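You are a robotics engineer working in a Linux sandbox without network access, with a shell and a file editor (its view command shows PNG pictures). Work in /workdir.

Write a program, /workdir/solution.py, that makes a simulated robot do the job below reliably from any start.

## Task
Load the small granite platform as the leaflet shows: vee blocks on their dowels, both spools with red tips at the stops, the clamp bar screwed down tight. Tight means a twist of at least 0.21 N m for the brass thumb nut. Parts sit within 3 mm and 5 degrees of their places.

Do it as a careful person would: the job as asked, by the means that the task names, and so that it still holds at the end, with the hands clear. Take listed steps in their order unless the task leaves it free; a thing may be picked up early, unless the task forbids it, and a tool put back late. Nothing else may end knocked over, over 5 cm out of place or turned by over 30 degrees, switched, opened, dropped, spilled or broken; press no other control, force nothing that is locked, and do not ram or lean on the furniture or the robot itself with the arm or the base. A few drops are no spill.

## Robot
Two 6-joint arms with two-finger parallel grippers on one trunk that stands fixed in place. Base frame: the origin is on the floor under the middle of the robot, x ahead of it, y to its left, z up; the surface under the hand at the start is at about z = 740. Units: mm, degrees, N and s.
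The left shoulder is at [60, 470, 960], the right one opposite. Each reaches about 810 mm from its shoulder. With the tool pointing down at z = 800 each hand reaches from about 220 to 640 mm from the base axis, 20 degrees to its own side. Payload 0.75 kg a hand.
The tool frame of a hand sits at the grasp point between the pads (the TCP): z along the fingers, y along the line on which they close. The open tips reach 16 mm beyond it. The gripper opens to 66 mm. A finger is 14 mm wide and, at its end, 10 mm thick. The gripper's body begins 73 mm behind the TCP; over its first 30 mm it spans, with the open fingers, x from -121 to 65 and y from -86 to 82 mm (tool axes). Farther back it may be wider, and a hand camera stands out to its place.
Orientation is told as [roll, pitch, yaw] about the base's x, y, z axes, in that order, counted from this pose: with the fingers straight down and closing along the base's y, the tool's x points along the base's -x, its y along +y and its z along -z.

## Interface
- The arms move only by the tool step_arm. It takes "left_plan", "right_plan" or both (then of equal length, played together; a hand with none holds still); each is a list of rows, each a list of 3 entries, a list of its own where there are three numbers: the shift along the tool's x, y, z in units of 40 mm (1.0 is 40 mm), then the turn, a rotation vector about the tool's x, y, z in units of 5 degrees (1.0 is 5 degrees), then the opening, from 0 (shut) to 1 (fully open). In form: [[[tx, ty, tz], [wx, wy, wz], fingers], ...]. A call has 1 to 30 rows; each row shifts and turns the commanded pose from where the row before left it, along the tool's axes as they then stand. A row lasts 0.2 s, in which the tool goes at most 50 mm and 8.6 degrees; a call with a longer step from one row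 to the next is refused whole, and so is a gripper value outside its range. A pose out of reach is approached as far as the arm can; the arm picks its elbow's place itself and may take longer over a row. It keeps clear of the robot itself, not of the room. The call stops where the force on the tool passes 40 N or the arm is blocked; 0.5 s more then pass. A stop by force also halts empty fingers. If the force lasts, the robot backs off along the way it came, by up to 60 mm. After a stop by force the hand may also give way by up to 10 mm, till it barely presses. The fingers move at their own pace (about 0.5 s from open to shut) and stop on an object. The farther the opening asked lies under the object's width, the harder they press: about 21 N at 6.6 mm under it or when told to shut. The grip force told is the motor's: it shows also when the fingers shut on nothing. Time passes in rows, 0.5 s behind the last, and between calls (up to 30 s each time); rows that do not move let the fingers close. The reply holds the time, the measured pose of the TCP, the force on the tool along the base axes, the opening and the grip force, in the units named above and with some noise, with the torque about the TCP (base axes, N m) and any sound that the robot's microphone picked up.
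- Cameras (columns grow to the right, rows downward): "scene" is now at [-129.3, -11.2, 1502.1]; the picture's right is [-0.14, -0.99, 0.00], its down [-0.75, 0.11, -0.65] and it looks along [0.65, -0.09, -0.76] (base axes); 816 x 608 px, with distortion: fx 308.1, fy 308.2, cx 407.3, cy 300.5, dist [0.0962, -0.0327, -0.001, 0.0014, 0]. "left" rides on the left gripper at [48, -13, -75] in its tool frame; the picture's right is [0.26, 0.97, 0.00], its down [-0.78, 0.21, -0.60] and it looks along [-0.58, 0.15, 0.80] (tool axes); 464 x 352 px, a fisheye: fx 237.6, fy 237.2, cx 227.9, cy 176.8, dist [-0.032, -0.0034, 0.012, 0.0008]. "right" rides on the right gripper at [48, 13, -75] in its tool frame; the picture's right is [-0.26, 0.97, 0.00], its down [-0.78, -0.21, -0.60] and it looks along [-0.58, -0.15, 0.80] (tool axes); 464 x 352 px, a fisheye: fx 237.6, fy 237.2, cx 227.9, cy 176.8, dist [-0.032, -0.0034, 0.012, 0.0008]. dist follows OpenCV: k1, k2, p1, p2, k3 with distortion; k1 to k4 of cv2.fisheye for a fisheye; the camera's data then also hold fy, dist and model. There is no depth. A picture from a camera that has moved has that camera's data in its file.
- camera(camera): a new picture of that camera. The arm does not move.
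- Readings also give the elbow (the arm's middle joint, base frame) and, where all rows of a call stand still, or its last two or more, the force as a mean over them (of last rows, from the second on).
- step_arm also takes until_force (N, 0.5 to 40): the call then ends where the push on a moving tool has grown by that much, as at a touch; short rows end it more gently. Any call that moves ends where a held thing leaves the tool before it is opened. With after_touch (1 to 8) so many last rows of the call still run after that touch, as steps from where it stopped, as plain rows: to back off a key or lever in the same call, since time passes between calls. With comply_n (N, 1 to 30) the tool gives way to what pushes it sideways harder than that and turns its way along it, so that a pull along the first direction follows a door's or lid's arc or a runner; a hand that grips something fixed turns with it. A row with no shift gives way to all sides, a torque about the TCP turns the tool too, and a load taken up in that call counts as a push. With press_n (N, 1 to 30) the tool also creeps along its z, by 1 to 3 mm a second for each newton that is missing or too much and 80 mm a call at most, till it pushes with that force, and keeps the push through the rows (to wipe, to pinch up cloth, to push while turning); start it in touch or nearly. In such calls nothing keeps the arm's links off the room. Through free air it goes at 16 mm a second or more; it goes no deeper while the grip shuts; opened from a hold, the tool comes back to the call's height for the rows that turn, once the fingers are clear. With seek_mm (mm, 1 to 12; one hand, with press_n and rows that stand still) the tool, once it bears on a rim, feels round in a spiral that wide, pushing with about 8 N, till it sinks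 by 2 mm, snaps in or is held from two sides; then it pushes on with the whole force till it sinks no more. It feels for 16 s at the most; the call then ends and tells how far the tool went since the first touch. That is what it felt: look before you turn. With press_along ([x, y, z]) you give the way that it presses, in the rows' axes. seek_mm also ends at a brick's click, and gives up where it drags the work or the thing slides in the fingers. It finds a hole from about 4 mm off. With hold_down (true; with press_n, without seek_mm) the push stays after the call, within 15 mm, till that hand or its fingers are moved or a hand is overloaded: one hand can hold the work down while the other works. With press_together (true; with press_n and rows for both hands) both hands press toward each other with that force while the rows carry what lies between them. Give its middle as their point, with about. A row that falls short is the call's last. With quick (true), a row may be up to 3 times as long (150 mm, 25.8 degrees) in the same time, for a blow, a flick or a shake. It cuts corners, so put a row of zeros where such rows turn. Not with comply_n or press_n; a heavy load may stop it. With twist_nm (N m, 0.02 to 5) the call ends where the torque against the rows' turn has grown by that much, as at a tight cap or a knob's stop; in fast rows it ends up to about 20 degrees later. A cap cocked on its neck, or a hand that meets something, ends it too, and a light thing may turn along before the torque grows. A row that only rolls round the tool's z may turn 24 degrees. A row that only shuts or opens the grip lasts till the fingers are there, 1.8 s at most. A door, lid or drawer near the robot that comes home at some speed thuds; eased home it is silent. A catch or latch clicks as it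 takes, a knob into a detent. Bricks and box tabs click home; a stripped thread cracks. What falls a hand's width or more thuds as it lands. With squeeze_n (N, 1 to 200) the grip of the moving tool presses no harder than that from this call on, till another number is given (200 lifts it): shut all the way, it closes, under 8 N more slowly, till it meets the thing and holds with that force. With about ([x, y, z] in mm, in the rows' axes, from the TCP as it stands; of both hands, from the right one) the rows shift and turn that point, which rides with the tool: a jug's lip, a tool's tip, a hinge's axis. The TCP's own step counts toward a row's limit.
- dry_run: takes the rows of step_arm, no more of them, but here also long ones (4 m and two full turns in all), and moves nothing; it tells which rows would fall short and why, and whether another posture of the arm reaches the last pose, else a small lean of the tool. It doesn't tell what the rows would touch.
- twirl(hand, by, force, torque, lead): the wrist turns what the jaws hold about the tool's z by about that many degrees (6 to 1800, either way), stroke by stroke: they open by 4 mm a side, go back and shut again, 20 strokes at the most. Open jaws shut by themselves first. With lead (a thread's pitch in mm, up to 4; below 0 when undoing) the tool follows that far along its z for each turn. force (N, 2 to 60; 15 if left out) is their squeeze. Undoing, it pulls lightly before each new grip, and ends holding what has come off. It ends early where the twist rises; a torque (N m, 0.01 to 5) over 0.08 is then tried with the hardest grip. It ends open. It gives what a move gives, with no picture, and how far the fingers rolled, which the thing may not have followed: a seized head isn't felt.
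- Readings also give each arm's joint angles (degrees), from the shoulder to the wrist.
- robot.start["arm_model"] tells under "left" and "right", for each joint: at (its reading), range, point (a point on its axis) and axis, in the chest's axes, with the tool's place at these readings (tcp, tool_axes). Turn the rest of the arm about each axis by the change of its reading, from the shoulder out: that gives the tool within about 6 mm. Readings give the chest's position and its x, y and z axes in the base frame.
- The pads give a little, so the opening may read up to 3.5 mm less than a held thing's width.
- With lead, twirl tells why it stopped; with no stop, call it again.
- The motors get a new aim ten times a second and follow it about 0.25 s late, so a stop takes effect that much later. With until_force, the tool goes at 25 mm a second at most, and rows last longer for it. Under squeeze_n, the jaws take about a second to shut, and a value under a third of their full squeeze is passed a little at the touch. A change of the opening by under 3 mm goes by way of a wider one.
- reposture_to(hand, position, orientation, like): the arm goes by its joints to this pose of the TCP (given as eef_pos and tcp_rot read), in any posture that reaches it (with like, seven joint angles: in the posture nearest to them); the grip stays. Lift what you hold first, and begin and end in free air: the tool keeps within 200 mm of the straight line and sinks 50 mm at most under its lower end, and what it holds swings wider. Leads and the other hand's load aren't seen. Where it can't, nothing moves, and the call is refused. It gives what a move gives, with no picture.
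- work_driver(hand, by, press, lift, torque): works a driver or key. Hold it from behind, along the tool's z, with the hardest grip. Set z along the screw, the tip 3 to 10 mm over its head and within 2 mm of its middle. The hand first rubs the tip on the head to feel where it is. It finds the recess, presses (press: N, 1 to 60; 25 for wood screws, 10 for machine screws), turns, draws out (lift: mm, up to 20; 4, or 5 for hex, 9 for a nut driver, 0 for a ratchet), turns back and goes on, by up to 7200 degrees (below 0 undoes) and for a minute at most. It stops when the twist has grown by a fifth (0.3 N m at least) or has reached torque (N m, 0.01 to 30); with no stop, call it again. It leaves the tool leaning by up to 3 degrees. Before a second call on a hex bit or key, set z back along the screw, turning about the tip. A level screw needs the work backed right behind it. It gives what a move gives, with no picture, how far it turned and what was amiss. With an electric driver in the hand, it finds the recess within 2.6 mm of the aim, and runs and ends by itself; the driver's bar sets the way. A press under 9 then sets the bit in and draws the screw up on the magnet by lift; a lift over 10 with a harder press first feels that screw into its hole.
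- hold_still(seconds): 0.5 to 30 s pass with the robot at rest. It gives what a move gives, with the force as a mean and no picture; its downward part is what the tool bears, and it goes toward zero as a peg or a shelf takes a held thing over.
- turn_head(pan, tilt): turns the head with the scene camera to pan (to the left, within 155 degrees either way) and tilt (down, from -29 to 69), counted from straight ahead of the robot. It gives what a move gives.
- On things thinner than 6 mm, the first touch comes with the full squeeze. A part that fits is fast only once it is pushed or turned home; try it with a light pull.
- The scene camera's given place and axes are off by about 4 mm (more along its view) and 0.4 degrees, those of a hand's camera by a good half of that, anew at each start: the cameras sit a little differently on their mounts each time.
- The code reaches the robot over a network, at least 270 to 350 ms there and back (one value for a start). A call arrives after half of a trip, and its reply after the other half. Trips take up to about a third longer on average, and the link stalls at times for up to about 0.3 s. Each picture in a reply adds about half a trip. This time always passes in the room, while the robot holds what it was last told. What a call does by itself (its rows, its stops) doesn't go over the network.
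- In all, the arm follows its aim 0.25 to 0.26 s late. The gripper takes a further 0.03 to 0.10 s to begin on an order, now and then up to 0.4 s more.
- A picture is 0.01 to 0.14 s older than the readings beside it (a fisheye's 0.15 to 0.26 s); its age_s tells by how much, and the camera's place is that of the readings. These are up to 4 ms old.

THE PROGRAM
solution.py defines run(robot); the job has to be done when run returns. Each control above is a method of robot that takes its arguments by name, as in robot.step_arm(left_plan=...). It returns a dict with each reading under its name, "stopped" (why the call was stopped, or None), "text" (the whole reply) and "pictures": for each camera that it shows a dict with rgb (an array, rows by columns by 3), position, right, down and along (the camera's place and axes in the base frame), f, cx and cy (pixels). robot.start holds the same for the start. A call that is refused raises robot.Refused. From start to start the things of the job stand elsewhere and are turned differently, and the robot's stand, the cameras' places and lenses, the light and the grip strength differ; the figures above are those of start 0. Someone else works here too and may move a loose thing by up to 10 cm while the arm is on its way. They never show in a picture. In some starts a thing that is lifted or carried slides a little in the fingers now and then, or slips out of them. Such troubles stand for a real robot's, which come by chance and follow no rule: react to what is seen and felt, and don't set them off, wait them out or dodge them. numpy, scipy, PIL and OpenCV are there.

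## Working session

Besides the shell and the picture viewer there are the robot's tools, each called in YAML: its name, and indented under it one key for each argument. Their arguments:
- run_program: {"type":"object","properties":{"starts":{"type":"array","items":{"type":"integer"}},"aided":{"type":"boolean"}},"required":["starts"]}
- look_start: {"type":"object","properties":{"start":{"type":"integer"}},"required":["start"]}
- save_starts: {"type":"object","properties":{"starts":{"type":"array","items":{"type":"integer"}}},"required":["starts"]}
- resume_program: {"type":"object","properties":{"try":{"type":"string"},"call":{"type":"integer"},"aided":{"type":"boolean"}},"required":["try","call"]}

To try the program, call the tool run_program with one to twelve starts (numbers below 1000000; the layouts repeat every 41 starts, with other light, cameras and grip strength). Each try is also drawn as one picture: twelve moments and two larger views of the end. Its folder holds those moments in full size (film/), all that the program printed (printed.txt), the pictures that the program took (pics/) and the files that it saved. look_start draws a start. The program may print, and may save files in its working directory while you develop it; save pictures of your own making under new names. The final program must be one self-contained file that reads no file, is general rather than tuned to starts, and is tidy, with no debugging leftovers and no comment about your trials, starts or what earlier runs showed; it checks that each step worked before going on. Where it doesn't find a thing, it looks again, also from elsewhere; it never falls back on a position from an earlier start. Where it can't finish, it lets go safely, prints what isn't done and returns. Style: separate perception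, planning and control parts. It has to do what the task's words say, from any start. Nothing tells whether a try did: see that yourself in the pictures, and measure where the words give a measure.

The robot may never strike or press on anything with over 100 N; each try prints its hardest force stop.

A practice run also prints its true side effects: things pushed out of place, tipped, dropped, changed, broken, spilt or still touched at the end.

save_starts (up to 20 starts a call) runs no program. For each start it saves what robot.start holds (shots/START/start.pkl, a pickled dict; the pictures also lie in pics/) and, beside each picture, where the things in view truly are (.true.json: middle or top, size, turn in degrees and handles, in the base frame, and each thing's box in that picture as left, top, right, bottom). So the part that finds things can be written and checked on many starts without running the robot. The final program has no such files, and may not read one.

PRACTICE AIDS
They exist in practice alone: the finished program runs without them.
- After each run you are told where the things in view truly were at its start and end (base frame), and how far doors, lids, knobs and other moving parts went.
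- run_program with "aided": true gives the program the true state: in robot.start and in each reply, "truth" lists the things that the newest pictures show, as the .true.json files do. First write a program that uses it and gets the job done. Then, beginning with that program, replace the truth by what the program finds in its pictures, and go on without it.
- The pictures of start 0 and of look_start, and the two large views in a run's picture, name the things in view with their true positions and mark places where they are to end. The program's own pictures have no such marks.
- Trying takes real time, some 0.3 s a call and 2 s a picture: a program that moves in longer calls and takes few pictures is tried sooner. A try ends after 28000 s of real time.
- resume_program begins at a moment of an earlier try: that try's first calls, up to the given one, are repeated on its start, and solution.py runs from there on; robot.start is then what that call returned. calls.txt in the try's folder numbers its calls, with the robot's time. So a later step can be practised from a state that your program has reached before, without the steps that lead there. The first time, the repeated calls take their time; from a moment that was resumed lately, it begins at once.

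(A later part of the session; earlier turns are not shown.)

View /workdir/pics/m.png

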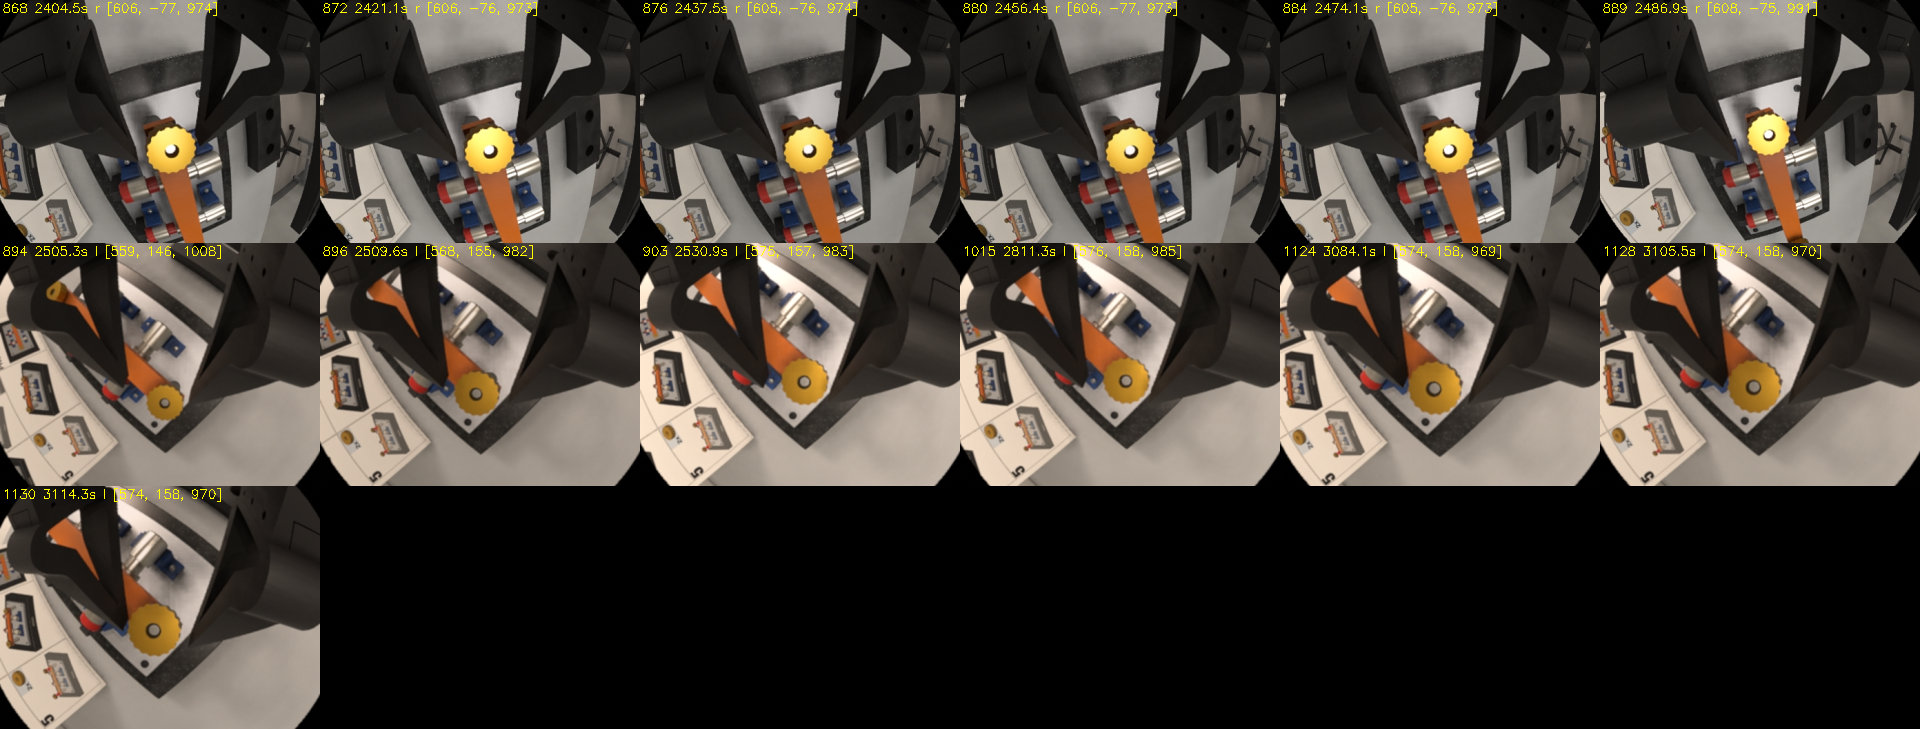

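View /workdir/pics/m2.png

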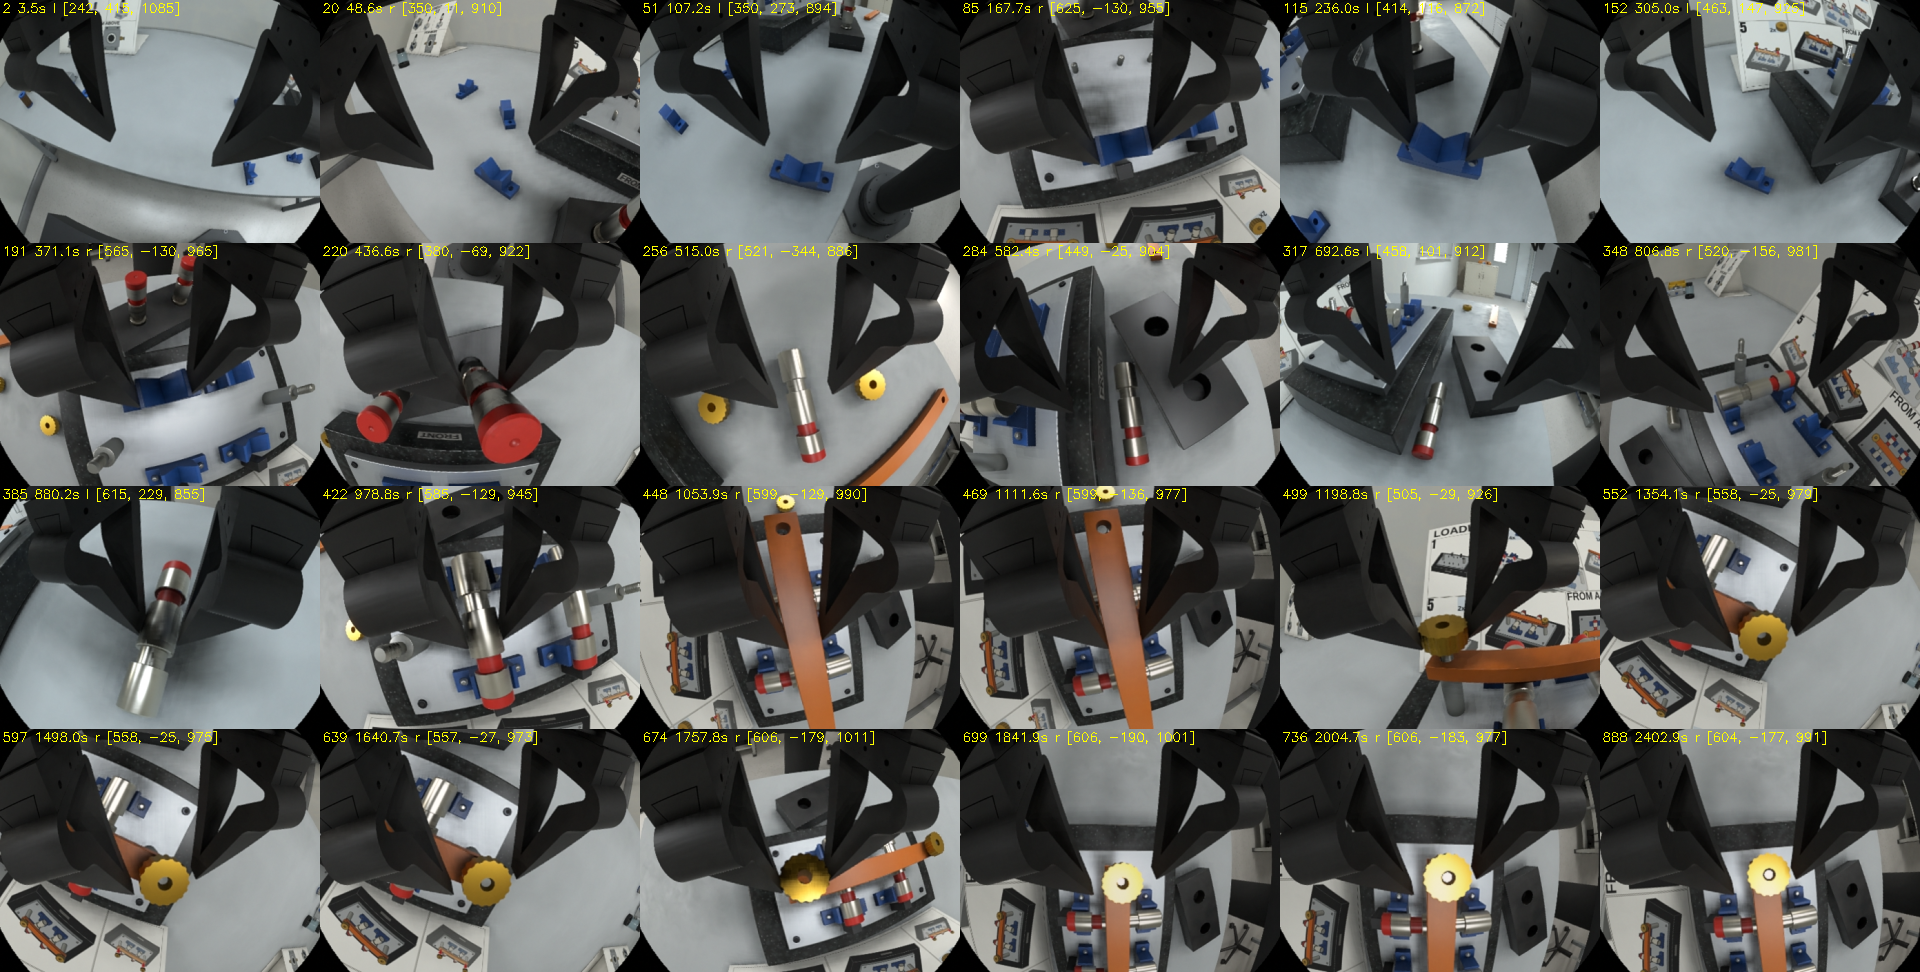

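```bash
cd /workdir; wc -l src/*.py solution.py; cat src/f_job.py
```

```text
   463 src/a_geometry.py
   612 src/b_vision.py
   475 src/c_planning.py
   225 src/d_control.py
   430 src/e_skills.py
   343 src/f_job.py
  2525 solution.py
  5073 total


# ======================================================================================
# The job
# ======================================================================================

PLACERS = {VEE: seat_on_pins, SPOOL: seat_spool, BAR: seat_on_pins, NUT: start_nut}
# Where to look for a missing part, counted from the platform's middle
LOOKOUTS = [(20, -200), (20, 200), (0, 0), (-130, 0), (130, -170), (130, 170), (-170, -280), (-170, 280), (60, -380),
            (60, 420)]
SIDE_VIEWS = [(0, 0), (50, 10), (-50, 10), (0, 25)]     # swing and tilt in degrees
MOST_SETBACKS = 10      # without any headway in between
MOST_SECONDS = 3000
TROUBLES = (Setback, ValueError, IndexError, cv2.error)     # a poor picture may also end in a numerical error


class Job:
    def __init__(self, robot):
        self.link = Link(robot)
        self.hands = [Hand(self.link, side) for side in SIDES]
        self.room = None
        self.snug, self.tight = set(), set()    # the seats whose nuts are down on the bar, and tight
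        self.ready = self.review_due = False
        self.grip, self.shun = [], []           # the grip that is being tried, and those that failed
        self.upset = set()                      # the kinds of which a part may have fallen
        self.setbacks = self.headway = 0

    # ---- looking

    def set_up(self):
        for hand in self.hands:
            get_ready(hand)
        for pan, tilt in ((None, None), (0, 48), (15, 42), (-15, 42)):
            if pan is not None:
                self.link.call('turn_head', pan=pan, tilt=tilt)
            picture = self.link.picture('scene')
            platform = find_platform(picture)
            if platform is not None:
                break
        else:
            raise Setback('the platform is not in sight')
        self.room = Room(platform, find_leaflet(picture, platform))
        self.survey(picture)
        for hand in self.hands:
            hand.room = self.room
        for hand in self.hands:
            calibrate(self.use(hand))
        self.ready = True

    def survey(self, picture):
        """List the loose things anew from a picture of the scene camera.

        That camera tells heights badly and does not see behind things: there, what a hand has seen still counts.
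        """
        room, camera = self.room, picture.pose
        known, room.loose = [part for part in room.loose if part.seen_closely], []
        others = room.bodies(camera)
        for part in [part for kind in KINDS for part in find_parts(picture, camera, room, kind, others)]:
            ray = unit(part.mark - camera[:3, 3])
            same = [old for old in known if old.kind is part.kind and meets(old, camera, ray)]
            known = [old for old in known if old not in same]
            room.loose.append(same[0] if same and (same[0].on_platform or part.on_platform) else part)
        pallet = find_pallet(picture, room.platform, [part for part in room.loose if part.in_pocket])
        room.pallet = room.pallet if pallet is None else pallet
        for part in known:
            if room.lacks(part.kind) and is_hidden(part, camera, others):
                room.loose.append(part)
        note('survey', [(p.kind.name, p.middle.round().tolist(), round(p.pose[2, 2])) for p in room.loose],
             None if room.pallet is None else room.pallet[:2, 3])

    def parts_in(self, sight, kind, near=None):
        """Find the loose parts of a kind in a hand's picture, measure each closely and keep it on the list."""
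        def known_as(part):
            return next((old for old in room.loose if old not in found and old.could_be(part)), part)

        room, found = self.room, []
        others = sight.covers + room.bodies(sight.camera, without_loose=kind)
        for seen in find_parts(sight.picture, sight.camera, room, kind, others, near, kind in self.upset):
            part = known_as(seen)
            poses, earlier = [seen.pose] + seen.lookalikes, [part.pose] * (part is not seen)
            fit = sight.measure_loose(part, earlier + poses if part.seen_closely else poses + earlier)
            note('  found', kind.name, round(fit.share, 2), fit.count, seen.middle, carry(fit.pose, kind.middle), fit.pose[2])
            fitted = Part(kind, fit.pose)
            if fit.share > 0.5 and fit.count > 25 if fitted.awkward else fit.share > 0.33:
                part = known_as(fitted) if part is seen else part
                part.pose, part.seen_closely = shift(0, 0, max(TABLE_Z - fitted.bottom, 0)) @ fit.pose, True
                room.loose += [part] * (part not in room.loose)
                found.append(part)
        return found

    def inspect(self, hand, part):
        """Measure a loose part from near by; after each setback, from another side."""
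        outward = np.arctan2(*(part.middle - hand.model.shoulder)[1::-1])
        swing, tilt = SIDE_VIEWS[self.setbacks % len(SIDE_VIEWS)]
        tilt = 30 if part.kind is NUT else tilt
        self.measure(part, look_at(self.use(hand), part.middle, 190, outward + rad(swing), rad(tilt)))
        if part.kind is NUT and part.on_side:       # only a view along its rim shows on which side the hub is
            swing = (np.arctan2(*part.pose[1::-1, 2]) - outward) % np.pi - np.pi / 2
            self.measure(part, look_at(hand, part.middle, 150, outward + swing))

    def measure(self, part, sight):
        if sight is None:
            return
        if part.awkward:
            sight.locate_hand()
            fit = sight.measure(part, [3, 3, 4, 5, 5, 4])
            if part.seen_closely and fit.share > part.kind.least_share + 0.3 and part.kind is not NUT:
                part.pose = fit.pose
                return
        if part not in self.parts_in(sight, part.kind, part.mark):
            self.room.loose.remove(part)
            raise Setback(f'the {part.kind.name} is not where it was')

    def search(self, kind):
        """Look round the platform with the hands' cameras for parts that the scene camera does not show."""
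        for x, y in LOOKOUTS:
            point = carry(self.room.platform, [x, y, TABLE_Z - PLATE_Z])
            sight = look_at(self.use(self.nearest(point)), point, 260)
            if sight is not None:
                self.parts_in(sight, kind)
            if not self.room.lacks(kind):
                return
        raise Setback(f'a {kind.name} is not to be found')

    def views_of_platform(self):
        middle = self.room.platform[:3, 3] + [0, 0, 20]
        first = self.nearest(middle)
        for hand in [first] + [other for other in self.hands if other is not first]:
            outward = np.arctan2(*(middle - hand.model.shoulder)[1::-1])
            for swing, tilt in ((0, 15), (50 * SIDES[hand.side], 35)):
                sight = look_at(self.use(hand), middle, 190, outward + rad(swing), rad(tilt))
                if sight is not None and sight.locate_hand():
                    yield sight

    def review(self, seats, sights):
        """Make sure that parts are in their seats; those that are not, and what lies on them, count as loose again."""
        doubts = {seat: [] for seat in seats}
        for sight in sights:
            for seat in list(doubts):
                fit, verdict = sight.check_seat(seat)
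                if verdict:
                    del doubts[seat]
                elif verdict is not None:
                    doubts[seat].append(fit)
            if not doubts:
                break
        wrong = [seat for seat, fits in doubts.items() if len(fits) > 1]
        for seat in wrong:
            part, fit = self.room.seated.pop(seat), max(doubts[seat], key=lambda fit: fit.share)
            self.snug.discard(seat)
            self.tight.discard(seat)
            if fit.share > part.kind.least_share:
                part.pose = fit.pose
                self.room.loose.append(part)
        return not wrong

    # ---- handling

    def nearest(self, point):
        return min(self.hands, key=lambda hand: norm(hand.model.shoulder - point))

    def use(self, hand):
        for other in self.hands:
            if other is not hand:
                other.park()
        return hand

    def take(self, leg):
        hand, kind = self.use(leg.hand), leg.part.kind
        note('leg', kind.name, hand.side, leg.grip // 72, leg.grip % 72 * 5, leg.seat and leg.seat.name, round(leg.total, 1))
        self.grip = [(hand, kind, leg.pose_at(leg.start) @ kind.grips[leg.grip])]
        pick(hand, leg)

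    def fetch(self, seat):
        """Pick up a part for a seat, by way of the table if need be; gives the last leg, if one is needed."""
        parts = [part for part in self.room.loose if part.kind is seat.kind]
        parts = [part for part in parts if part.on_platform][:1] or parts
        for reluctance in (0, 3, 6, 12, 12, 12):
            leg = plan_carry(self.room, self.hands, parts, seat, self.shun, reluctance)
            part = leg.part if leg else parts[0]
            self.inspect(leg.hand if leg else self.nearest(part.middle), part)
            if self.has_caught(part):
                return None
            leg = plan_carry(self.room, self.hands, [part], seat, self.shun, reluctance)
            if leg is None or self.is_balky(part):
                self.clear_away(part)
            else:
                self.take(leg)
                if leg.seat:
                    return leg
                lay_down(leg.hand, leg.pose_at(leg.end))
            parts = [part]
        raise Setback(f'the {seat.kind.name} does not get to its seat')

    def fill(self, seat):
        leg = self.fetch(seat)
        if leg is None:
            return
        part = PLACERS[seat.kind](leg.hand, seat, leg.pose_at(leg.end))
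        self.room.loose.remove(part)
        part.pose = shift(0, 0, THREAD_START * (seat.kind is NUT)) @ self.room.platform @ seat.pose
        self.room.seated[seat] = part
        sight = leg.hand.look()
        sight.locate_hand(False)
        if not self.review([seat], itertools.chain([sight], self.views_of_platform())):
            raise Setback(f'the {seat.name} is not in its seat')
        self.grip = []

    def has_caught(self, part):
        """Whether a loose part sits rightly on its pins as it is; it is then left there."""
        for seat in self.room.empty_seats(part.kind) if part.kind is not SPOOL else ():
            aim, is_nut = self.room.platform @ seat.pose, part.kind is NUT
            off = min((offset(part.pose @ twin, aim) for twin in part.kind.twins), key=lambda off: norm(off[3:]))
            turned = norm(off[3:5]) / 2 if is_nut else norm(off[3:])
            if norm(off[:2]) < 2.5 and -2.5 < off[2] < 2.5 + THREAD_START * is_nut and turned < rad(3):
                self.room.loose.remove(part)
                part.pose, self.room.seated[seat] = shift(0, 0, off[2] * is_nut) @ aim, part
                return True
        return False

    def is_balky(self, part):
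        """Whether several grips have failed on a part where it lies."""
        return sum(kind is part.kind and norm(tool[:3, 3] - part.middle) < 30 + kind.radius
                   for _, kind, tool in self.shun) > 2 and not part.in_pocket

    def clear_away(self, part):
        """Bring a part to the open table or, where it cannot be gripped, drag it to where it has more room."""
        to_drag = self.is_balky(part) or can_tip(self.room, part)
        leg = None if to_drag else plan_clearing(self.room, self.hands, part, self.shun)
        self.upset.add(part.kind)
        if leg is None:
            hand, tool, move = plan_drag(self.room, self.hands, part)
            note('drag', part.kind.name, hand.side, part.middle, move, tool[:3, 2])
            self.shun = [failed for failed in self.shun if failed[1] is not part.kind]
            drag(self.use(hand), part, tool, move)
        else:
            self.take(leg)
            lay_down(leg.hand, leg.pose_at(leg.end))

    def tighten(self, seat):
        """Run a nut down on the bar or, if it is there, make it tight."""
        nut, self.room.seated[seat] = (self.room.seated.pop(seat),) * 2     # after a setback the other nut has its turn
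        hand, sweep = plan_strokes(self.room, self.hands, nut)
        screw_down(self.use(hand), nut, sweep, seat in self.snug)
        (self.tight if seat in self.snug else self.snug).add(seat)

    def recover(self):
        """Free the hands and look at everything anew."""
        self.upset |= {kind for _, kind, _ in self.grip}
        self.shun, self.grip = self.shun + self.grip, []
        for hand in self.hands:
            come_free(hand)
        for hand in self.hands:
            hand.park()
        self.survey(self.link.picture('scene'))
        self.review_due = bool(self.room.seated)

    def step(self):
        """Do the next thing that is to be done; tells whether the job is complete."""
        room = self.room
        empty = [seat for seat in SEATS if seat not in room.seated]
        nuts = [seat for seat in room.seated if seat.kind is NUT]
        slack = [seat for seat in nuts if seat not in self.snug]
        slack += [seat for seat in nuts if seat not in self.tight and not empty]
        lacking = [kind for kind in KINDS if room.lacks(kind)]
        unsure = [part for part in room.loose if part.on_platform and not part.seen_closely]
        if unsure and self.review_due:
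            self.inspect(self.nearest(unsure[0].middle), unsure[0])
            unsure[0].seen_closely = True
        elif self.review_due:
            borne = [seat for spool in room.seated if spool.kind is SPOOL for seat in spool.rests_on]
            if not self.review([seat for seat in room.seated if seat not in borne], self.views_of_platform()):
                raise Setback('a part has left its seat')
            self.review_due = False
        elif lacking:
            self.search(lacking[0])
        elif slack:
            self.tighten(slack[0])
            self.review_due = len(self.tight) == 2
        elif not empty:
            return True
        else:
            on_top = [seat for seat in room.seated if empty[0] in seat.rests_on]
            strays = [part for part in room.loose if part.on_platform and part.kind is not empty[0].kind]
            if on_top:
                self.unload(on_top[-1])
            elif strays:
                self.inspect(self.nearest(strays[0].middle), strays[0])
                self.clear_away(strays[0])
            else:
                self.fill(empty[0])
                self.review_due = len(empty) > 1 and empty[1].kind is BAR
        return False

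    def unload(self, seat):
        """Take a part off again, so as to get at a seat under it."""
        part = self.room.seated.pop(seat)
        self.room.loose.append(part)
        self.inspect(self.nearest(part.middle), part)
        self.clear_away(part)

    def work(self):
        shaken = False
        for _ in range(200):
            if self.link.readings['clock'] > MOST_SECONDS:
                return
            try:
                if not self.ready:
                    self.set_up()
                elif shaken:
                    self.recover()
                shaken = False
                if self.step():
                    return
                headway = len(self.room.seated) + len(self.snug) + len(self.tight)
                if headway > self.headway:
                    self.headway, self.setbacks = headway, 0
            except TROUBLES as setback:
                print(f'setback: {setback}')
                note('SETBACK', setback)
                self.setbacks, shaken = self.setbacks + 1, True
                if self.setbacks > (MOST_SETBACKS if self.ready else 3):
                    return

    def finish(self):
        """Leave the hands empty and clear, and tell what is not done."""
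        for hand in self.hands:
            try:
                if hand.room is not None:
                    come_free(hand)
                    hand.park()
            except TROUBLES as setback:
                print(f'setback: {setback}')
        seated = self.room.seated if self.room else {}
        left = [f'the {seat.name} is not in place' for seat in SEATS if seat not in seated]
        left += [f'the {seat.name} is not tight' for seat in seated if seat.kind is NUT and seat not in self.tight]
        print('not done: ' + '; '.join(left) if left else 'The platform is loaded and both nuts are tight.')


def run(robot):
    job = Job(robot)
    job.work()
    job.finish()
```

```bash
cd /workdir; cat src/c_planning.py
```

```text
# ======================================================================================
# Planning: obstacles, grips, ways of the arm
# ======================================================================================

def skin(corners, spacing):
    """Points all over a convex piece."""
    corners = np.asarray(corners, float)
    points = [corners]
    for a, b, c in corners[ConvexHull(corners).simplices]:
        n = int(2 * max(norm(a - b), norm(b - c), norm(c - a)) / spacing) + 1
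        i, j = np.array([(i, j) for i in range(n + 1) for j in range(n + 1 - i)]).T[..., None] / n
        points.append(a + (b - a) * i + (c - a) * j)
    points = np.concatenate(points)
    _, first = np.unique((points / spacing).round(), axis=0, return_index=True)
    return np.r_[corners, points[first]]


FINGER_SKIN = np.concatenate([skin(piece, spacing) for piece, spacing in zip(finger_pieces(), (4.5, 9, 12))])
BODY_SKIN = np.concatenate([skin(box(-22, 22, -86, 86, -103, -73), 11), skin(box(-121, -22, -24, 24, -135, -82), 11),
                            skin(box(-38, 38, -38, 38, -240, -103), 25)])
CAMERA_SKIN = skin([(x, y, z) for x, z in ((41, -80), (55, -70), (65, -84), (51, -95)) for y in (2, 26)], 7)


def hand_skin(side, opening):
    """Points on a hand in its tool frame, and the room to be left round each."""
    finger = FINGER_SKIN + [0, opening / 2, 0]
    points = np.concatenate([finger, finger * [1, -1, 1], BODY_SKIN, CAMERA_SKIN * [1, -SIDES[side], 1]])
    return points, np.interp(-points[:, 2], [-12, 20, 75, 130], [1.0, 1.8, 3, 7])


@functools.lru_cache(maxsize=None)
def body_corners(side):
    points = np.r_[BODY_SKIN, CAMERA_SKIN * [1, -SIDES[side], 1]]
    return points[ConvexHull(points).vertices]


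@functools.lru_cache(maxsize=None)
def part_skin(kind):
    return np.concatenate([skin(box(*bounds[:6]), 7) for bounds in kind.bulk])


class Obstacles:
    """Boxes and cylinders that the hands keep clear of."""

    def __init__(self, placed):
        self.placed = placed
        bounds = np.array([b[:6] for _, b in placed], float).reshape(-1, 3, 2)
        self.frames = np.array([inv(pose @ shift(b.mean(1))) for (pose, _), b in zip(placed, bounds)])
        self.halves = (bounds[..., 1] - bounds[..., 0]) / 2
        self.round = np.array([len(b) > 6 for _, b in placed])

    @classmethod
    def of(cls, room, without=None):
        fixed = [(-2000, 2000, -2000, 2000, -400, -68), (-93, 93, -153, 153, -68, -12), (-68, 68, -115, 115, -12, 0)]
        for s in (-1, 1):
            y = s * STUD_Y
            fixed += [(-8, 8, y - 8, y + 8, 0, POST_TOP, True), (-4, 4, y - 4, y + 4, 0, STUD_TOP, True),
                      (STOP_X, 64, s * SLOT - 6, s * SLOT + 6, 0, 35)]
            fixed += [(x - 3, x + 3, s * d - 3, s * d + 3, 0, DOWEL_TOP, True) for x in (-SLOT, SLOT) for d in (16, 60)]
        placed = [(room.platform, bounds) for bounds in fixed]
        placed += [(room.leaflet, (-8, 60, -220, 220, -30, 315)), (np.eye(4), STAND)]
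        placed += [(room.pallet, (-78, 78, -38, 38, 0, 35))] * (room.pallet is not None)
        for part in room.parts(without):
            placed += [(part.pose, bounds) for bounds in part.kind.bulk]
            placed += [(part.pose, (-18, 18, -18, 18, 20, 58, True))] * part.in_pocket
        return cls(placed)

    def plus(self, pose, bulk):
        return Obstacles(self.placed + [(pose, bounds) for bounds in bulk])

    def distances(self, points, which=slice(None)):
        frames, halves = self.frames[which], self.halves[which]
        local = np.abs(points @ frames[:, :3, :3].transpose(0, 2, 1) + frames[:, None, :3, 3])
        round_ = self.round[which]
        local[round_, :, 0], local[round_, :, 1] = np.hypot(local[round_, :, 0], local[round_, :, 1]), 0
        out = local - halves[:, None]
        most = np.maximum(np.maximum(out[..., 0], out[..., 1]), out[..., 2])
        np.maximum(out, 0, out=out)
        return np.sqrt(np.einsum('ijk,ijk->ij', out, out)) + np.minimum(most, 0)

    def gaps(self, pose, points):
        """The room, up to 25 mm, round each of the points that ride on a pose."""
        points = carry(pose, points)
        near = self.distances(points[::25]).min(1) < 60
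        return self.distances(points, near).min(0, initial=25.0)

    def clearance(self, pose, points, margins):
        return (self.gaps(pose, points) - margins).min()


def effort(calibration, tools):
    """How awkward tool poses are for an arm; infinite where it cannot take them."""
    q, left = calibration.joints(tools)
    tilt = deg(np.arccos(np.clip(-tools[..., 2, 2], -1, 1)))
    leeway = deg(calibration.model.leeway(q))
    cost = (tilt / 50) ** 2 + np.maximum(0, 2.5 - left / 13) ** 2 + np.maximum(0, 1.1 - leeway / 16) ** 2
    cost += 0.5 * np.maximum(0, 4 - leeway) ** 2
    return np.where((left > 4) & (leeway > 0.3) & (tilt < 72), cost, np.inf)


def backed_off(tool, distance):
    """The pose from which an empty hand comes in: back along the fingers and up."""
    return shift(unit(np.array([0, 0, 1.0]) - 1.5 * tool[:3, 2]) * distance) @ tool


class Station:
    """The ways in which one hand can grip a part at one pose, and lift it by `rise`.

    `gap` is the room on either side of the part between the open fingers. Only the grips that are `wanted` are
    looked at, each in the first `count` of the makeshifts.
    """

    def __init__(self, hand, kind, pose, rise, gap, obstacles, wanted, stopover=False, count=1):
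        self.hand, self.kind, self.pose, self.rise, self.gap, self.obstacles = hand, kind, pose, rise, gap, obstacles
        self.stopover, twins = stopover, kind.twins
        if kind.round and abs(pose[2, 2]) < 0.97:
            pose = pose @ turn(2, np.arctan2(-pose[2, 0], pose[2, 1]))
            twins = twins[::12] if stopover else twins
        self.tools = np.concatenate([(pose @ twins)[:, None] @ grips for grips in kind.makeshifts[:count]])
        self.costs = np.full(self.tools.shape[:2], np.inf)
        fit = (self.tools[..., 2, 2] < -0.3) & wanted
        upward = self.tools[fit][:, 2]
        fit[fit] = (upward[:, :3] @ body_corners(hand.side).T).min(1) + upward[:, 3] > TABLE_Z + 3
        tools = self.tools[fit]
        self.costs[fit] = (effort(hand.calibration, tools) + effort(hand.calibration, shift(0, 0, rise) @ tools)) / 2
        self.costs += np.repeat([cost for _, _, cost in MAKESHIFTS[:count]], len(twins))[:, None]
        self.checked = np.zeros(self.costs.shape, bool)
        self.with_part = None

    @property
    def grip_costs(self):
        return self.costs.min(0)

    def confirm(self, grip):
        """Whether the cheapest way with this grip is known to be clear; if it is not known, it is checked."""
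        way = self.costs[:, grip].argmin(), grip
        if self.checked[way]:
            return True
        self.checked[way] = True
        self.with_part = self.with_part or self.obstacles.plus(self.pose, self.kind.bulk)
        points, margins = hand_skin(self.hand.side, min(self.kind.widths[grip] + 2 * self.gap, FULL_OPENING))
        tool, room = self.tools[way], 3.0
        for distance in (0, 12, 26, 45):
            room = min(room, (self.with_part.gaps(backed_off(tool, distance), points) / margins).min())
            if room < 0.6:
                break
        reachable = room >= 0.6 and np.isfinite(effort(self.hand.calibration, backed_off(tool, 45)))
        self.costs[way] += 0.4 * (3 - room) ** 2 + 15 * max(1 - room, 0) if reachable else np.inf
        return False


class Leg:
    """One carry by one hand, from a station to another one."""

    def __init__(self, part, start, end, seat):
        self.part, self.start, self.end, self.seat, self.hand = part, start, end, seat, start.hand
        self.grip = 0

    def cost(self):
        """The cost of the best grip; stopovers are many, and are not checked for room yet."""
        while True:
            costs = self.start.grip_costs + self.end.grip_costs + self.part.kind.grip_costs
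            self.grip = costs.argmin()
            fixed = [station for station in (self.end, self.start) if not station.stopover]
            if np.isinf(costs[self.grip]) or all(station.confirm(self.grip) for station in fixed):
                return costs[self.grip]

    def confirm(self):
        return self.end.confirm(self.grip) and self.start.confirm(self.grip)

    def pose_at(self, station):
        return station.tools[station.costs[:, self.grip].argmin(), self.grip] @ inv(self.part.kind.grips[self.grip])


def free_places(room, kind, obstacles, rests):
    """Poses on the open table at which a part may be laid down to be gripped anew, each with a cost."""
    x0, y0, _ = room.platform[:3, 3]
    spots = grid_of(x0 + np.arange(-205, 40, 24.0), y0 + np.arange(-336, 400, 24.0), TABLE_Z + 25)
    spots = spots[obstacles.distances(spots, slice(1, None)).min(0) > 40]
    chance, points, places = np.random.default_rng(len(spots)), part_skin(kind)[::3], []
    for k in chance.integers(len(spots), size=600 if len(spots) else 0):
        rest = rests[chance.integers(len(rests))]
        pose = shift(spots[k, 0], spots[k, 1], TABLE_Z) @ turn(2, chance.uniform(-np.pi, np.pi)) @ rest
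        placed = carry(pose, points)
        gap = obstacles.distances(placed, slice(1, None)).min()
        edge = min(placed[:, 0].min() - (x0 - 270), placed[:, 1].min() - (y0 - 410))
        if gap > 22 and edge > 25:
            rolls = kind.round and abs(pose[2, 2]) < 0.9
            places.append((pose, 25 / gap + (25 + 60 * rolls) / edge + 1.0 * rolls * abs(pose[1, 2])))
    return places[:260]


def plate_places(room, obstacles):
    """Poses between the dowels at which one hand may leave a vee block for the other, each with a cost."""
    poses = [room.platform @ shift(0, y, 0) @ turn(2, yaw) for y in (-24, 0, 24) for yaw in rad(np.arange(0, 180, 15))]
    gaps = [obstacles.distances(carry(pose, part_skin(VEE)), slice(3, None)).min() for pose in poses]
    return [(pose, 25 / gap + 0.3) for pose, gap in zip(poses, gaps) if gap > 10]


def rise_of(part):
    """How far a part has to be lifted to be free of what it lies in."""
    if part.on_platform:
        return 32.0
    return 38.0 if part.in_pocket else 15.0


def pick_stations(room, hands, part, shun, cramped=False):
    """Both hands' ways to grip a loose part; `shun` lists grips that failed, which are then thought less of."""
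    kind, obstacles = part.kind, Obstacles.of(room, without=part)
    gap = 4.0 if part.on_platform or cramped else 6.5
    count = 1 if not cramped else len(MAKESHIFTS) if part.on_platform and not kind.round else 2
    stations = [Station(hand, kind, part.pose, rise_of(part), gap, obstacles, kind.usual | cramped, count=count)
                for hand in hands]
    for station in stations:
        for hand, failed, tool in shun:
            if hand is station.hand and failed is kind:
                alike = np.einsum('...ij,ij', station.tools[..., :3, :3], tool[:3, :3]) > 2.9
                station.costs += 1.5 * (alike & (norm(station.tools[..., :3, 3] - tool[:3, 3], axis=-1) < 40))
    return stations


def stopovers(hands, kind, obstacles, places, wanted):
    """For each free place, its cost and both hands' ways to grip a part there."""
    return [(cost, [Station(hand, kind, pose, rise_of(Part(kind, pose)), 6.5, obstacles, wanted, stopover=True)
                    for hand in hands]) for pose, cost in places]


def plan_carry(room, hands, parts, seat, shun=(), reluctance=0.0):
    """The first leg of the easiest way to bring one of the parts to a seat, directly or by a stopover; or None."""
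    kind, target = seat.kind, room.platform @ seat.pose
    routes = [(part, pick_stations(room, hands, part, shun),
               [Station(hand, kind, target, seat.rise + 4, 3.5, Obstacles.of(room, without=part), kind.usual)
                for hand in hands]) for part in parts]
    options = [(0.0, [Leg(part, start, end, seat)])
               for part, starts, ends in routes for start, end in zip(starts, ends)]
    direct = cheapest(options)
    if direct is not None and direct.total < 2.5 + reluctance:
        return direct
    obstacles = Obstacles.of(room, without=parts[0] if len(parts) == 1 else None)
    places = free_places(room, kind, obstacles, kind.rests[:1]) + (plate_places(room, obstacles) if kind is VEE else [])
    for cost, stops in stopovers(hands, kind, obstacles, places, kind.usual):
        options += [(0.7 + reluctance + cost, [Leg(part, start, stops[i], None), Leg(part, stops[j], end, seat)])
                    for part, starts, ends in routes for i, start in enumerate(starts) for j, end in enumerate(ends)]
    return cheapest(options)


def plan_clearing(room, hands, part, shun=()):
    """A leg that brings a part to the open table, where it lies rightly or can be set right from; or None."""
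    kind, obstacles = part.kind, Obstacles.of(room, without=part)
    picks = [(1.0 * cramped, pick_stations(room, hands, part, shun, cramped)) for cramped in (False, True)]
    places = [(pose, cost + 0.4 * k) for k, rest in enumerate(kind.rests[:1] + kind.toppling)
              for pose, cost in free_places(room, kind, obstacles, [rest])]
    stops = stopovers(hands, kind, obstacles, places, True)
    if stops and kind is not SPOOL:
        righting = [np.min([cost + both[k].grip_costs for cost, both in stops], axis=0) + kind.grip_costs
                    for k in (0, 1)]
        for cost, both in stopovers(hands, kind, obstacles, free_places(room, kind, obstacles, kind.rests[1:2]), True):
            onward = min((stop.grip_costs + costs).min() for stop, costs in zip(both, righting))
            stops.append((cost + 2 + min(onward, 8), both))
    stops = [(cost + 6 * (norm(both[0].pose[:2, 3] - part.middle[:2]) < 50), both) for cost, both in stops]
    return cheapest([(extra + cost, [Leg(part, start, stop, None)])
                     for cost, both in stops for extra, starts in picks for start, stop in zip(starts, both)])


def can_tip(room, part):
    """Whether a part is the bar, on its side on the table, with room to be tipped over onto its pad."""
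    tipped = carry(shift(-25 * part.pose[:3, 2]) @ part.pose, part_skin(part.kind))
    return (part.kind is BAR and part.on_side and not part.awkward and room.is_safe(tipped.mean(0), False)
            and Obstacles.of(room, without=part).distances(tipped, slice(1, None)).min() > 8)


def plan_drag(room, hands, part):
    """A hand, its pose with the shut fingertips on top of a part, and a shift that gives it room or tips it over."""
    kind, obstacles = part.kind, Obstacles.of(room, without=part)
    points, walls = carry(part.pose, part_skin(kind)), slice(3 if part.on_platform else 1, None)
    funnel = np.concatenate([cylinder(0, 0, 22 + z / 2, z, z + 10, 12) for z in (0, 20, 40)])
    funnel += top_at(part, part.middle)

    def crowding(move):
        return sum(np.exp(-obstacles.distances(some + move, walls).min(0) / 12).mean() for some in (points, funnel))

    def keeps_clear(move):
        gaps = [obstacles.distances(points + move * share, walls).min() for share in np.linspace(0, 1, 7)]
        return min(gaps) > min(gaps[0] - 1.5, 2) and room.is_safe(part.middle + move, part.on_platform)

    moves = [level(angle) * length for angle in rad(np.arange(0, 360, 15)) for length in (15, 25, 40, 60)]
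    moves.sort(key=lambda move: crowding(move) + norm(move) / 2000 + 10 * (not keeps_clear(move)))
    if can_tip(room, part):
        moves[0] = -25 * part.pose[:3, 2] * [1, 1, 0]
    spots = carry(part.pose, [kind.middle + [x, 0, 0] for x in ((0, -40, 40) if kind is BAR else (0,))])
    spots = [top_at(part, spot) for spot in spots]
    wishes = [(tilt, heading, roll) for tilt in rad(np.arange(0, 46, 9)) for heading in rad(np.arange(0, 360, 20))
              for roll in rad(np.arange(0, 360, 30))]
    tools = np.array([tool_pose(spot, *wish) @ shift(-TIP) for spot in spots for wish in wishes])
    for move in moves[:16:3]:
        costs = np.array([effort(hand.calibration, tools) + effort(hand.calibration, shift(move) @ tools)
                          + effort(hand.calibration, shift(0, 0, 40) @ tools) for hand in hands])
        costs += np.repeat([norm(spot[:2] - part.middle[:2]) / 30 for spot in spots], len(wishes))
        for k, i in zip(*np.unravel_index(np.argsort(costs, axis=None)[:600], costs.shape)):
            tool, shut = tools[i], hand_skin(hands[k].side, 0)
            way = [tool, shift(move) @ tool, shift(move / 2) @ tool, backed_off(tool, 20), backed_off(tool, 45)]
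            if np.isfinite(costs[k, i]) and all(obstacles.clearance(pose, *shut) > 1.5 for pose in way):
                return hands[k], tool, move
    raise Setback(f'no hand can get at the {kind.name}')


def top_at(part, point):
    """The point of a part's upper side that is above another one."""
    above = np.array([point[0], point[1], part.middle[2] + 200])
    depth = cast([(part.kind.shape, shift(-above) @ part.pose)], unit(grid_of([-2, 0, 2], [-2, 0, 2], -200.0)))[0].min()
    return above - UP * min(depth, 200)


def plan_lay_down(hand):
    """A pose on the open table for the held part, however it sits in the fingers."""
    kind, obstacles = hand.part.kind, Obstacles.of(hand.room)
    points, margins = hand_skin(hand.side, hand.opening + 12)
    hanging = tool_pose([0, 0, 0]) @ hand.held
    hanging[2, 3] -= min(carry(hanging, kind.shape.corners)[:, 2].min(), -TIP[2] - 4)
    for rest in kind.rests[:1 if kind is SPOOL else 2] + [hanging]:
        places = free_places(hand.room, kind, obstacles, [rest])
        twins = kind.twins[:1] if rest is hanging else kind.twins
        poses = [(pose @ twin, cost) for pose, cost in places for twin in twins]
        tools = np.array([pose for pose, _ in poses]).reshape(-1, 4, 4) @ inv(hand.held)
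        costs = (effort(hand.calibration, tools) + [cost for _, cost in poses]
                 + norm(tools[:, :3, 3] - hand.tool[:3, 3], axis=1) / 300)
        for k in np.argsort(costs)[:150]:
            way = [backed_off(tools[k], distance) for distance in (0, 20, 45)]
            if costs[k] < 8 and all(obstacles.clearance(tool, points, margins) > 0 for tool in way):
                return poses[k][0]
    raise Setback(f'there is no place to lay the {kind.name} down')


def plan_first_turn(hand, tool, stud):
    """Poses that turn a held nut clockwise about its stud, as far as the arm has room for."""
    obstacles, (points, margins), tools = Obstacles.of(hand.room), hand_skin(hand.side, NUT_OPENING), [tool]
    for angle in rad(np.arange(6, 91, 6)):
        turned = turned_about(tool, turn(2, -angle), stud)
        q, left = hand.calibration.joints(turned)
        if left < 16 or hand.model.leeway(q) < rad(3) or obstacles.clearance(turned, points, margins) < 1:
            break
        tools.append(turned)
    return tools


STROKE_STEP = rad(6)
NUT_OPENING = 40.0


def plan_strokes(room, hands, nut):
    """The hand that can sweep widest round a nut on its stud, and its poses, clockwise, in the nut's frame."""
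    obstacles, seat = Obstacles.of(room, without=nut), shift(nut.pose[0, 3], nut.pose[1, 3], PLATE_Z + BAR_TOP)
    headings = np.array([turn(2, -angle) for angle in np.arange(0, 2 * np.pi - 1e-6, STROKE_STEP)])
    best = (0.0, None, None)
    for hand in hands:
        points, margins = hand_skin(hand.side, NUT_OPENING)
        for tilt in range(-55, 56, 5):
            sweep = headings @ NUT.grips[tilt // 5]
            q, left = hand.calibration.joints(seat @ sweep)
            free = (left > 20) & (hand.model.leeway(q) > rad(4))
            free[free] = [obstacles.clearance(tool, points, margins) > 0.5 for tool in seat @ sweep[free]]
            smooth = free & np.roll(free, -1) & (np.abs(np.roll(q, -1, 0) - q).max(1) < 3.5 * STROKE_STEP)
            for first in np.nonzero(smooth)[0]:
                count = np.r_[np.roll(smooth, -first)[:30], False].argmin()
                merit = count * (1 - (tilt / 75) ** 2) + 0.01 * np.roll(left, -first)[:count + 1].min()
                if count >= 4 and merit > best[0]:
                    best = merit, hand, np.roll(sweep, -first, 0)[:count + 1]
    if best[1] is None:
        raise Setback('no hand has room to turn the nut')
    return best[1:]


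def plan_deep_grip(hand, nut, tools):
    """The first pose of a sweep, with the fingers as far over the nut as they can go and stay clear of the bar."""
    obstacles, (points, margins) = Obstacles.of(hand.room, without=nut), hand_skin(hand.side, NUT_OPENING)
    margins = margins + 2.0 * (points[:, 2] > 5)
    for lift in range(4):
        deep = [shift(0, 0, lift) @ tool @ shift(0, 0, 4) for tool in tools]
        if all(obstacles.clearance(tool, points, margins) > 0 for tool in deep):
            return deep[0]
    return tools[0]


def cheapest(options):
    """The first leg of the cheapest option; an option's grips are checked for room only when it is in the lead."""
    queue = [(0.0, k) for k in range(len(options))]
    for _ in range(60000):
        if not queue:
            break
        bound, k = heapq.heappop(queue)
        extra, legs = options[k]
        cost = extra + sum(leg.cost() for leg in legs)
        if cost <= bound + 1e-9 and all(leg.confirm() for leg in legs[::-1]):
            legs[0].total = cost
            return legs[0]
        if np.isfinite(cost):
            heapq.heappush(queue, (cost, k))
    return None


def tool_pose(position, tilt=0.0, heading=0.0, roll=0.0):
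    """The fingers point down, leaning by `tilt` toward `heading`."""
    return shift(position) @ turn(2, heading) @ turn(1, -tilt) @ turn(2, roll) @ turn(1, np.pi)


def plan_view(hand, obstacles, point, distance, heading=None, tilt=0.0):
    """A pose from which the hand's camera sees a point clear of the open fingers, as near as can be to a wish."""
    model = hand.calibration.model
    outward = np.arctan2(*(point - model.shoulder)[1::-1])
    heading = outward if heading is None else heading
    spot = inv(hand.calibration.mount)[:3, 3] + distance * unit(np.array([-0.3, 0.15 * SIDES[hand.side], 1]))
    wishes = np.array([(t, outward + h, r) for t in rad(np.arange(0, 56, 8)) for h in rad(np.arange(-90, 91, 15))
                       for r in rad([-40, 0, 40])])
    tools = np.array([tool_pose(point, *wish) @ shift(-spot) for wish in wishes])
    costs = effort(hand.calibration, tools) + (wishes[:, 1] - heading) ** 2 + 4 * (wishes[:, 0] - tilt) ** 2
    costs += 0.3 * np.abs(wishes[:, 2])
    for k in np.argsort(costs)[:80]:
        if np.isfinite(costs[k]) and obstacles.clearance(tools[k], *hand_skin(hand.side, FULL_OPENING)) > 14:
            return tools[k]
    return None


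def raised(calibration, q, height):
    """The joints with the tool lifted to a height, and drawn in as far as the arm's length calls for."""
    model, tool = calibration.model, calibration.tool(q)
    tool = shift(0, 0, max(height - tool[2, 3], 0)) @ tool
    wrist = carry(tool, [0, 0, -model.HAND]) - model.shoulder
    out = norm(wrist[:2])
    spare = np.sqrt(max(592 ** 2 - wrist[2] ** 2, 1)) - out
    lifted = calibration.joints(shift(*(wrist[:2] / out * min(spare, 0)), 0) @ tool)[0]
    if abs(lifted[3] - q[3]) > rad(25):     # a nearly straight wrist would whip round
        lifted[3:] = q[3:]
    return np.clip(lifted, model.LOW + rad(3), model.HIGH - rad(3))


def way_room(calibration, obstacles, waypoints, points, margins, wish, least):
    """By how much a way keeps the distance `wish`, unless that is under `least`; next to its ends less is asked."""
    tools = []
    for a, b in zip(waypoints, waypoints[1:]):
        count = int(np.abs((b - a) * [650, 650, 500, 250, 250, 130]).max() / 14) + 1
        tools += [calibration.tool(a + (b - a) * k / count) for k in range(count)]
    tools.append(calibration.tool(waypoints[-1]))
    first, last = (obstacles.clearance(tools[k], points, margins) for k in (0, -1))
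    gone = np.r_[0, np.cumsum(norm(np.diff([tool[:3, 3] for tool in tools], axis=0), axis=1))] * wish / 120
    asked = np.minimum(np.minimum(first + gone, last + gone[-1] - gone) - 3, wish)
    room = np.inf
    for k in np.argsort(np.arange(len(tools)) % 5, kind='stable'):
        room = min(room, obstacles.clearance(tools[k], points, margins) - asked[k])
        if room < least:
            break
    return room


def plan_way(hand, obstacles, start, goal, points, margins):
    """Joint waypoints from one posture to another, as low over the things in between as may be."""
    def ladder(q, height, rung):
        return [raised(calibration, q, z) for z in np.arange(height, calibration.tool(q)[2, 3] + 8, -rung)]

    calibration, ways = hand.calibration, [[goal]]
    for rung, height in itertools.product((400, 60), (800, 850, 890, 915, 940, 975, 1010)):
        first, last = ladder(start, height, rung)[::-1], ladder(goal, height, rung)
        ways += [way + [goal] for way in ([last, first, first + last] if first and last else [first + last]) if way]
        ways += [first + [hand.home] + last + [goal]] * (height > 950)
    for wish in (14, 5):
        best = (-4.0, None)
        for way in ways:
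            room = way_room(calibration, obstacles, [start] + way, points, margins, wish, best[0])
            if room >= 0:
                return way
            best = max(best, (room, way), key=lambda found: found[0])
        if best[1] is not None:
            return best[1]
    raise Setback(f'no clear way for the {hand.side} hand')
```

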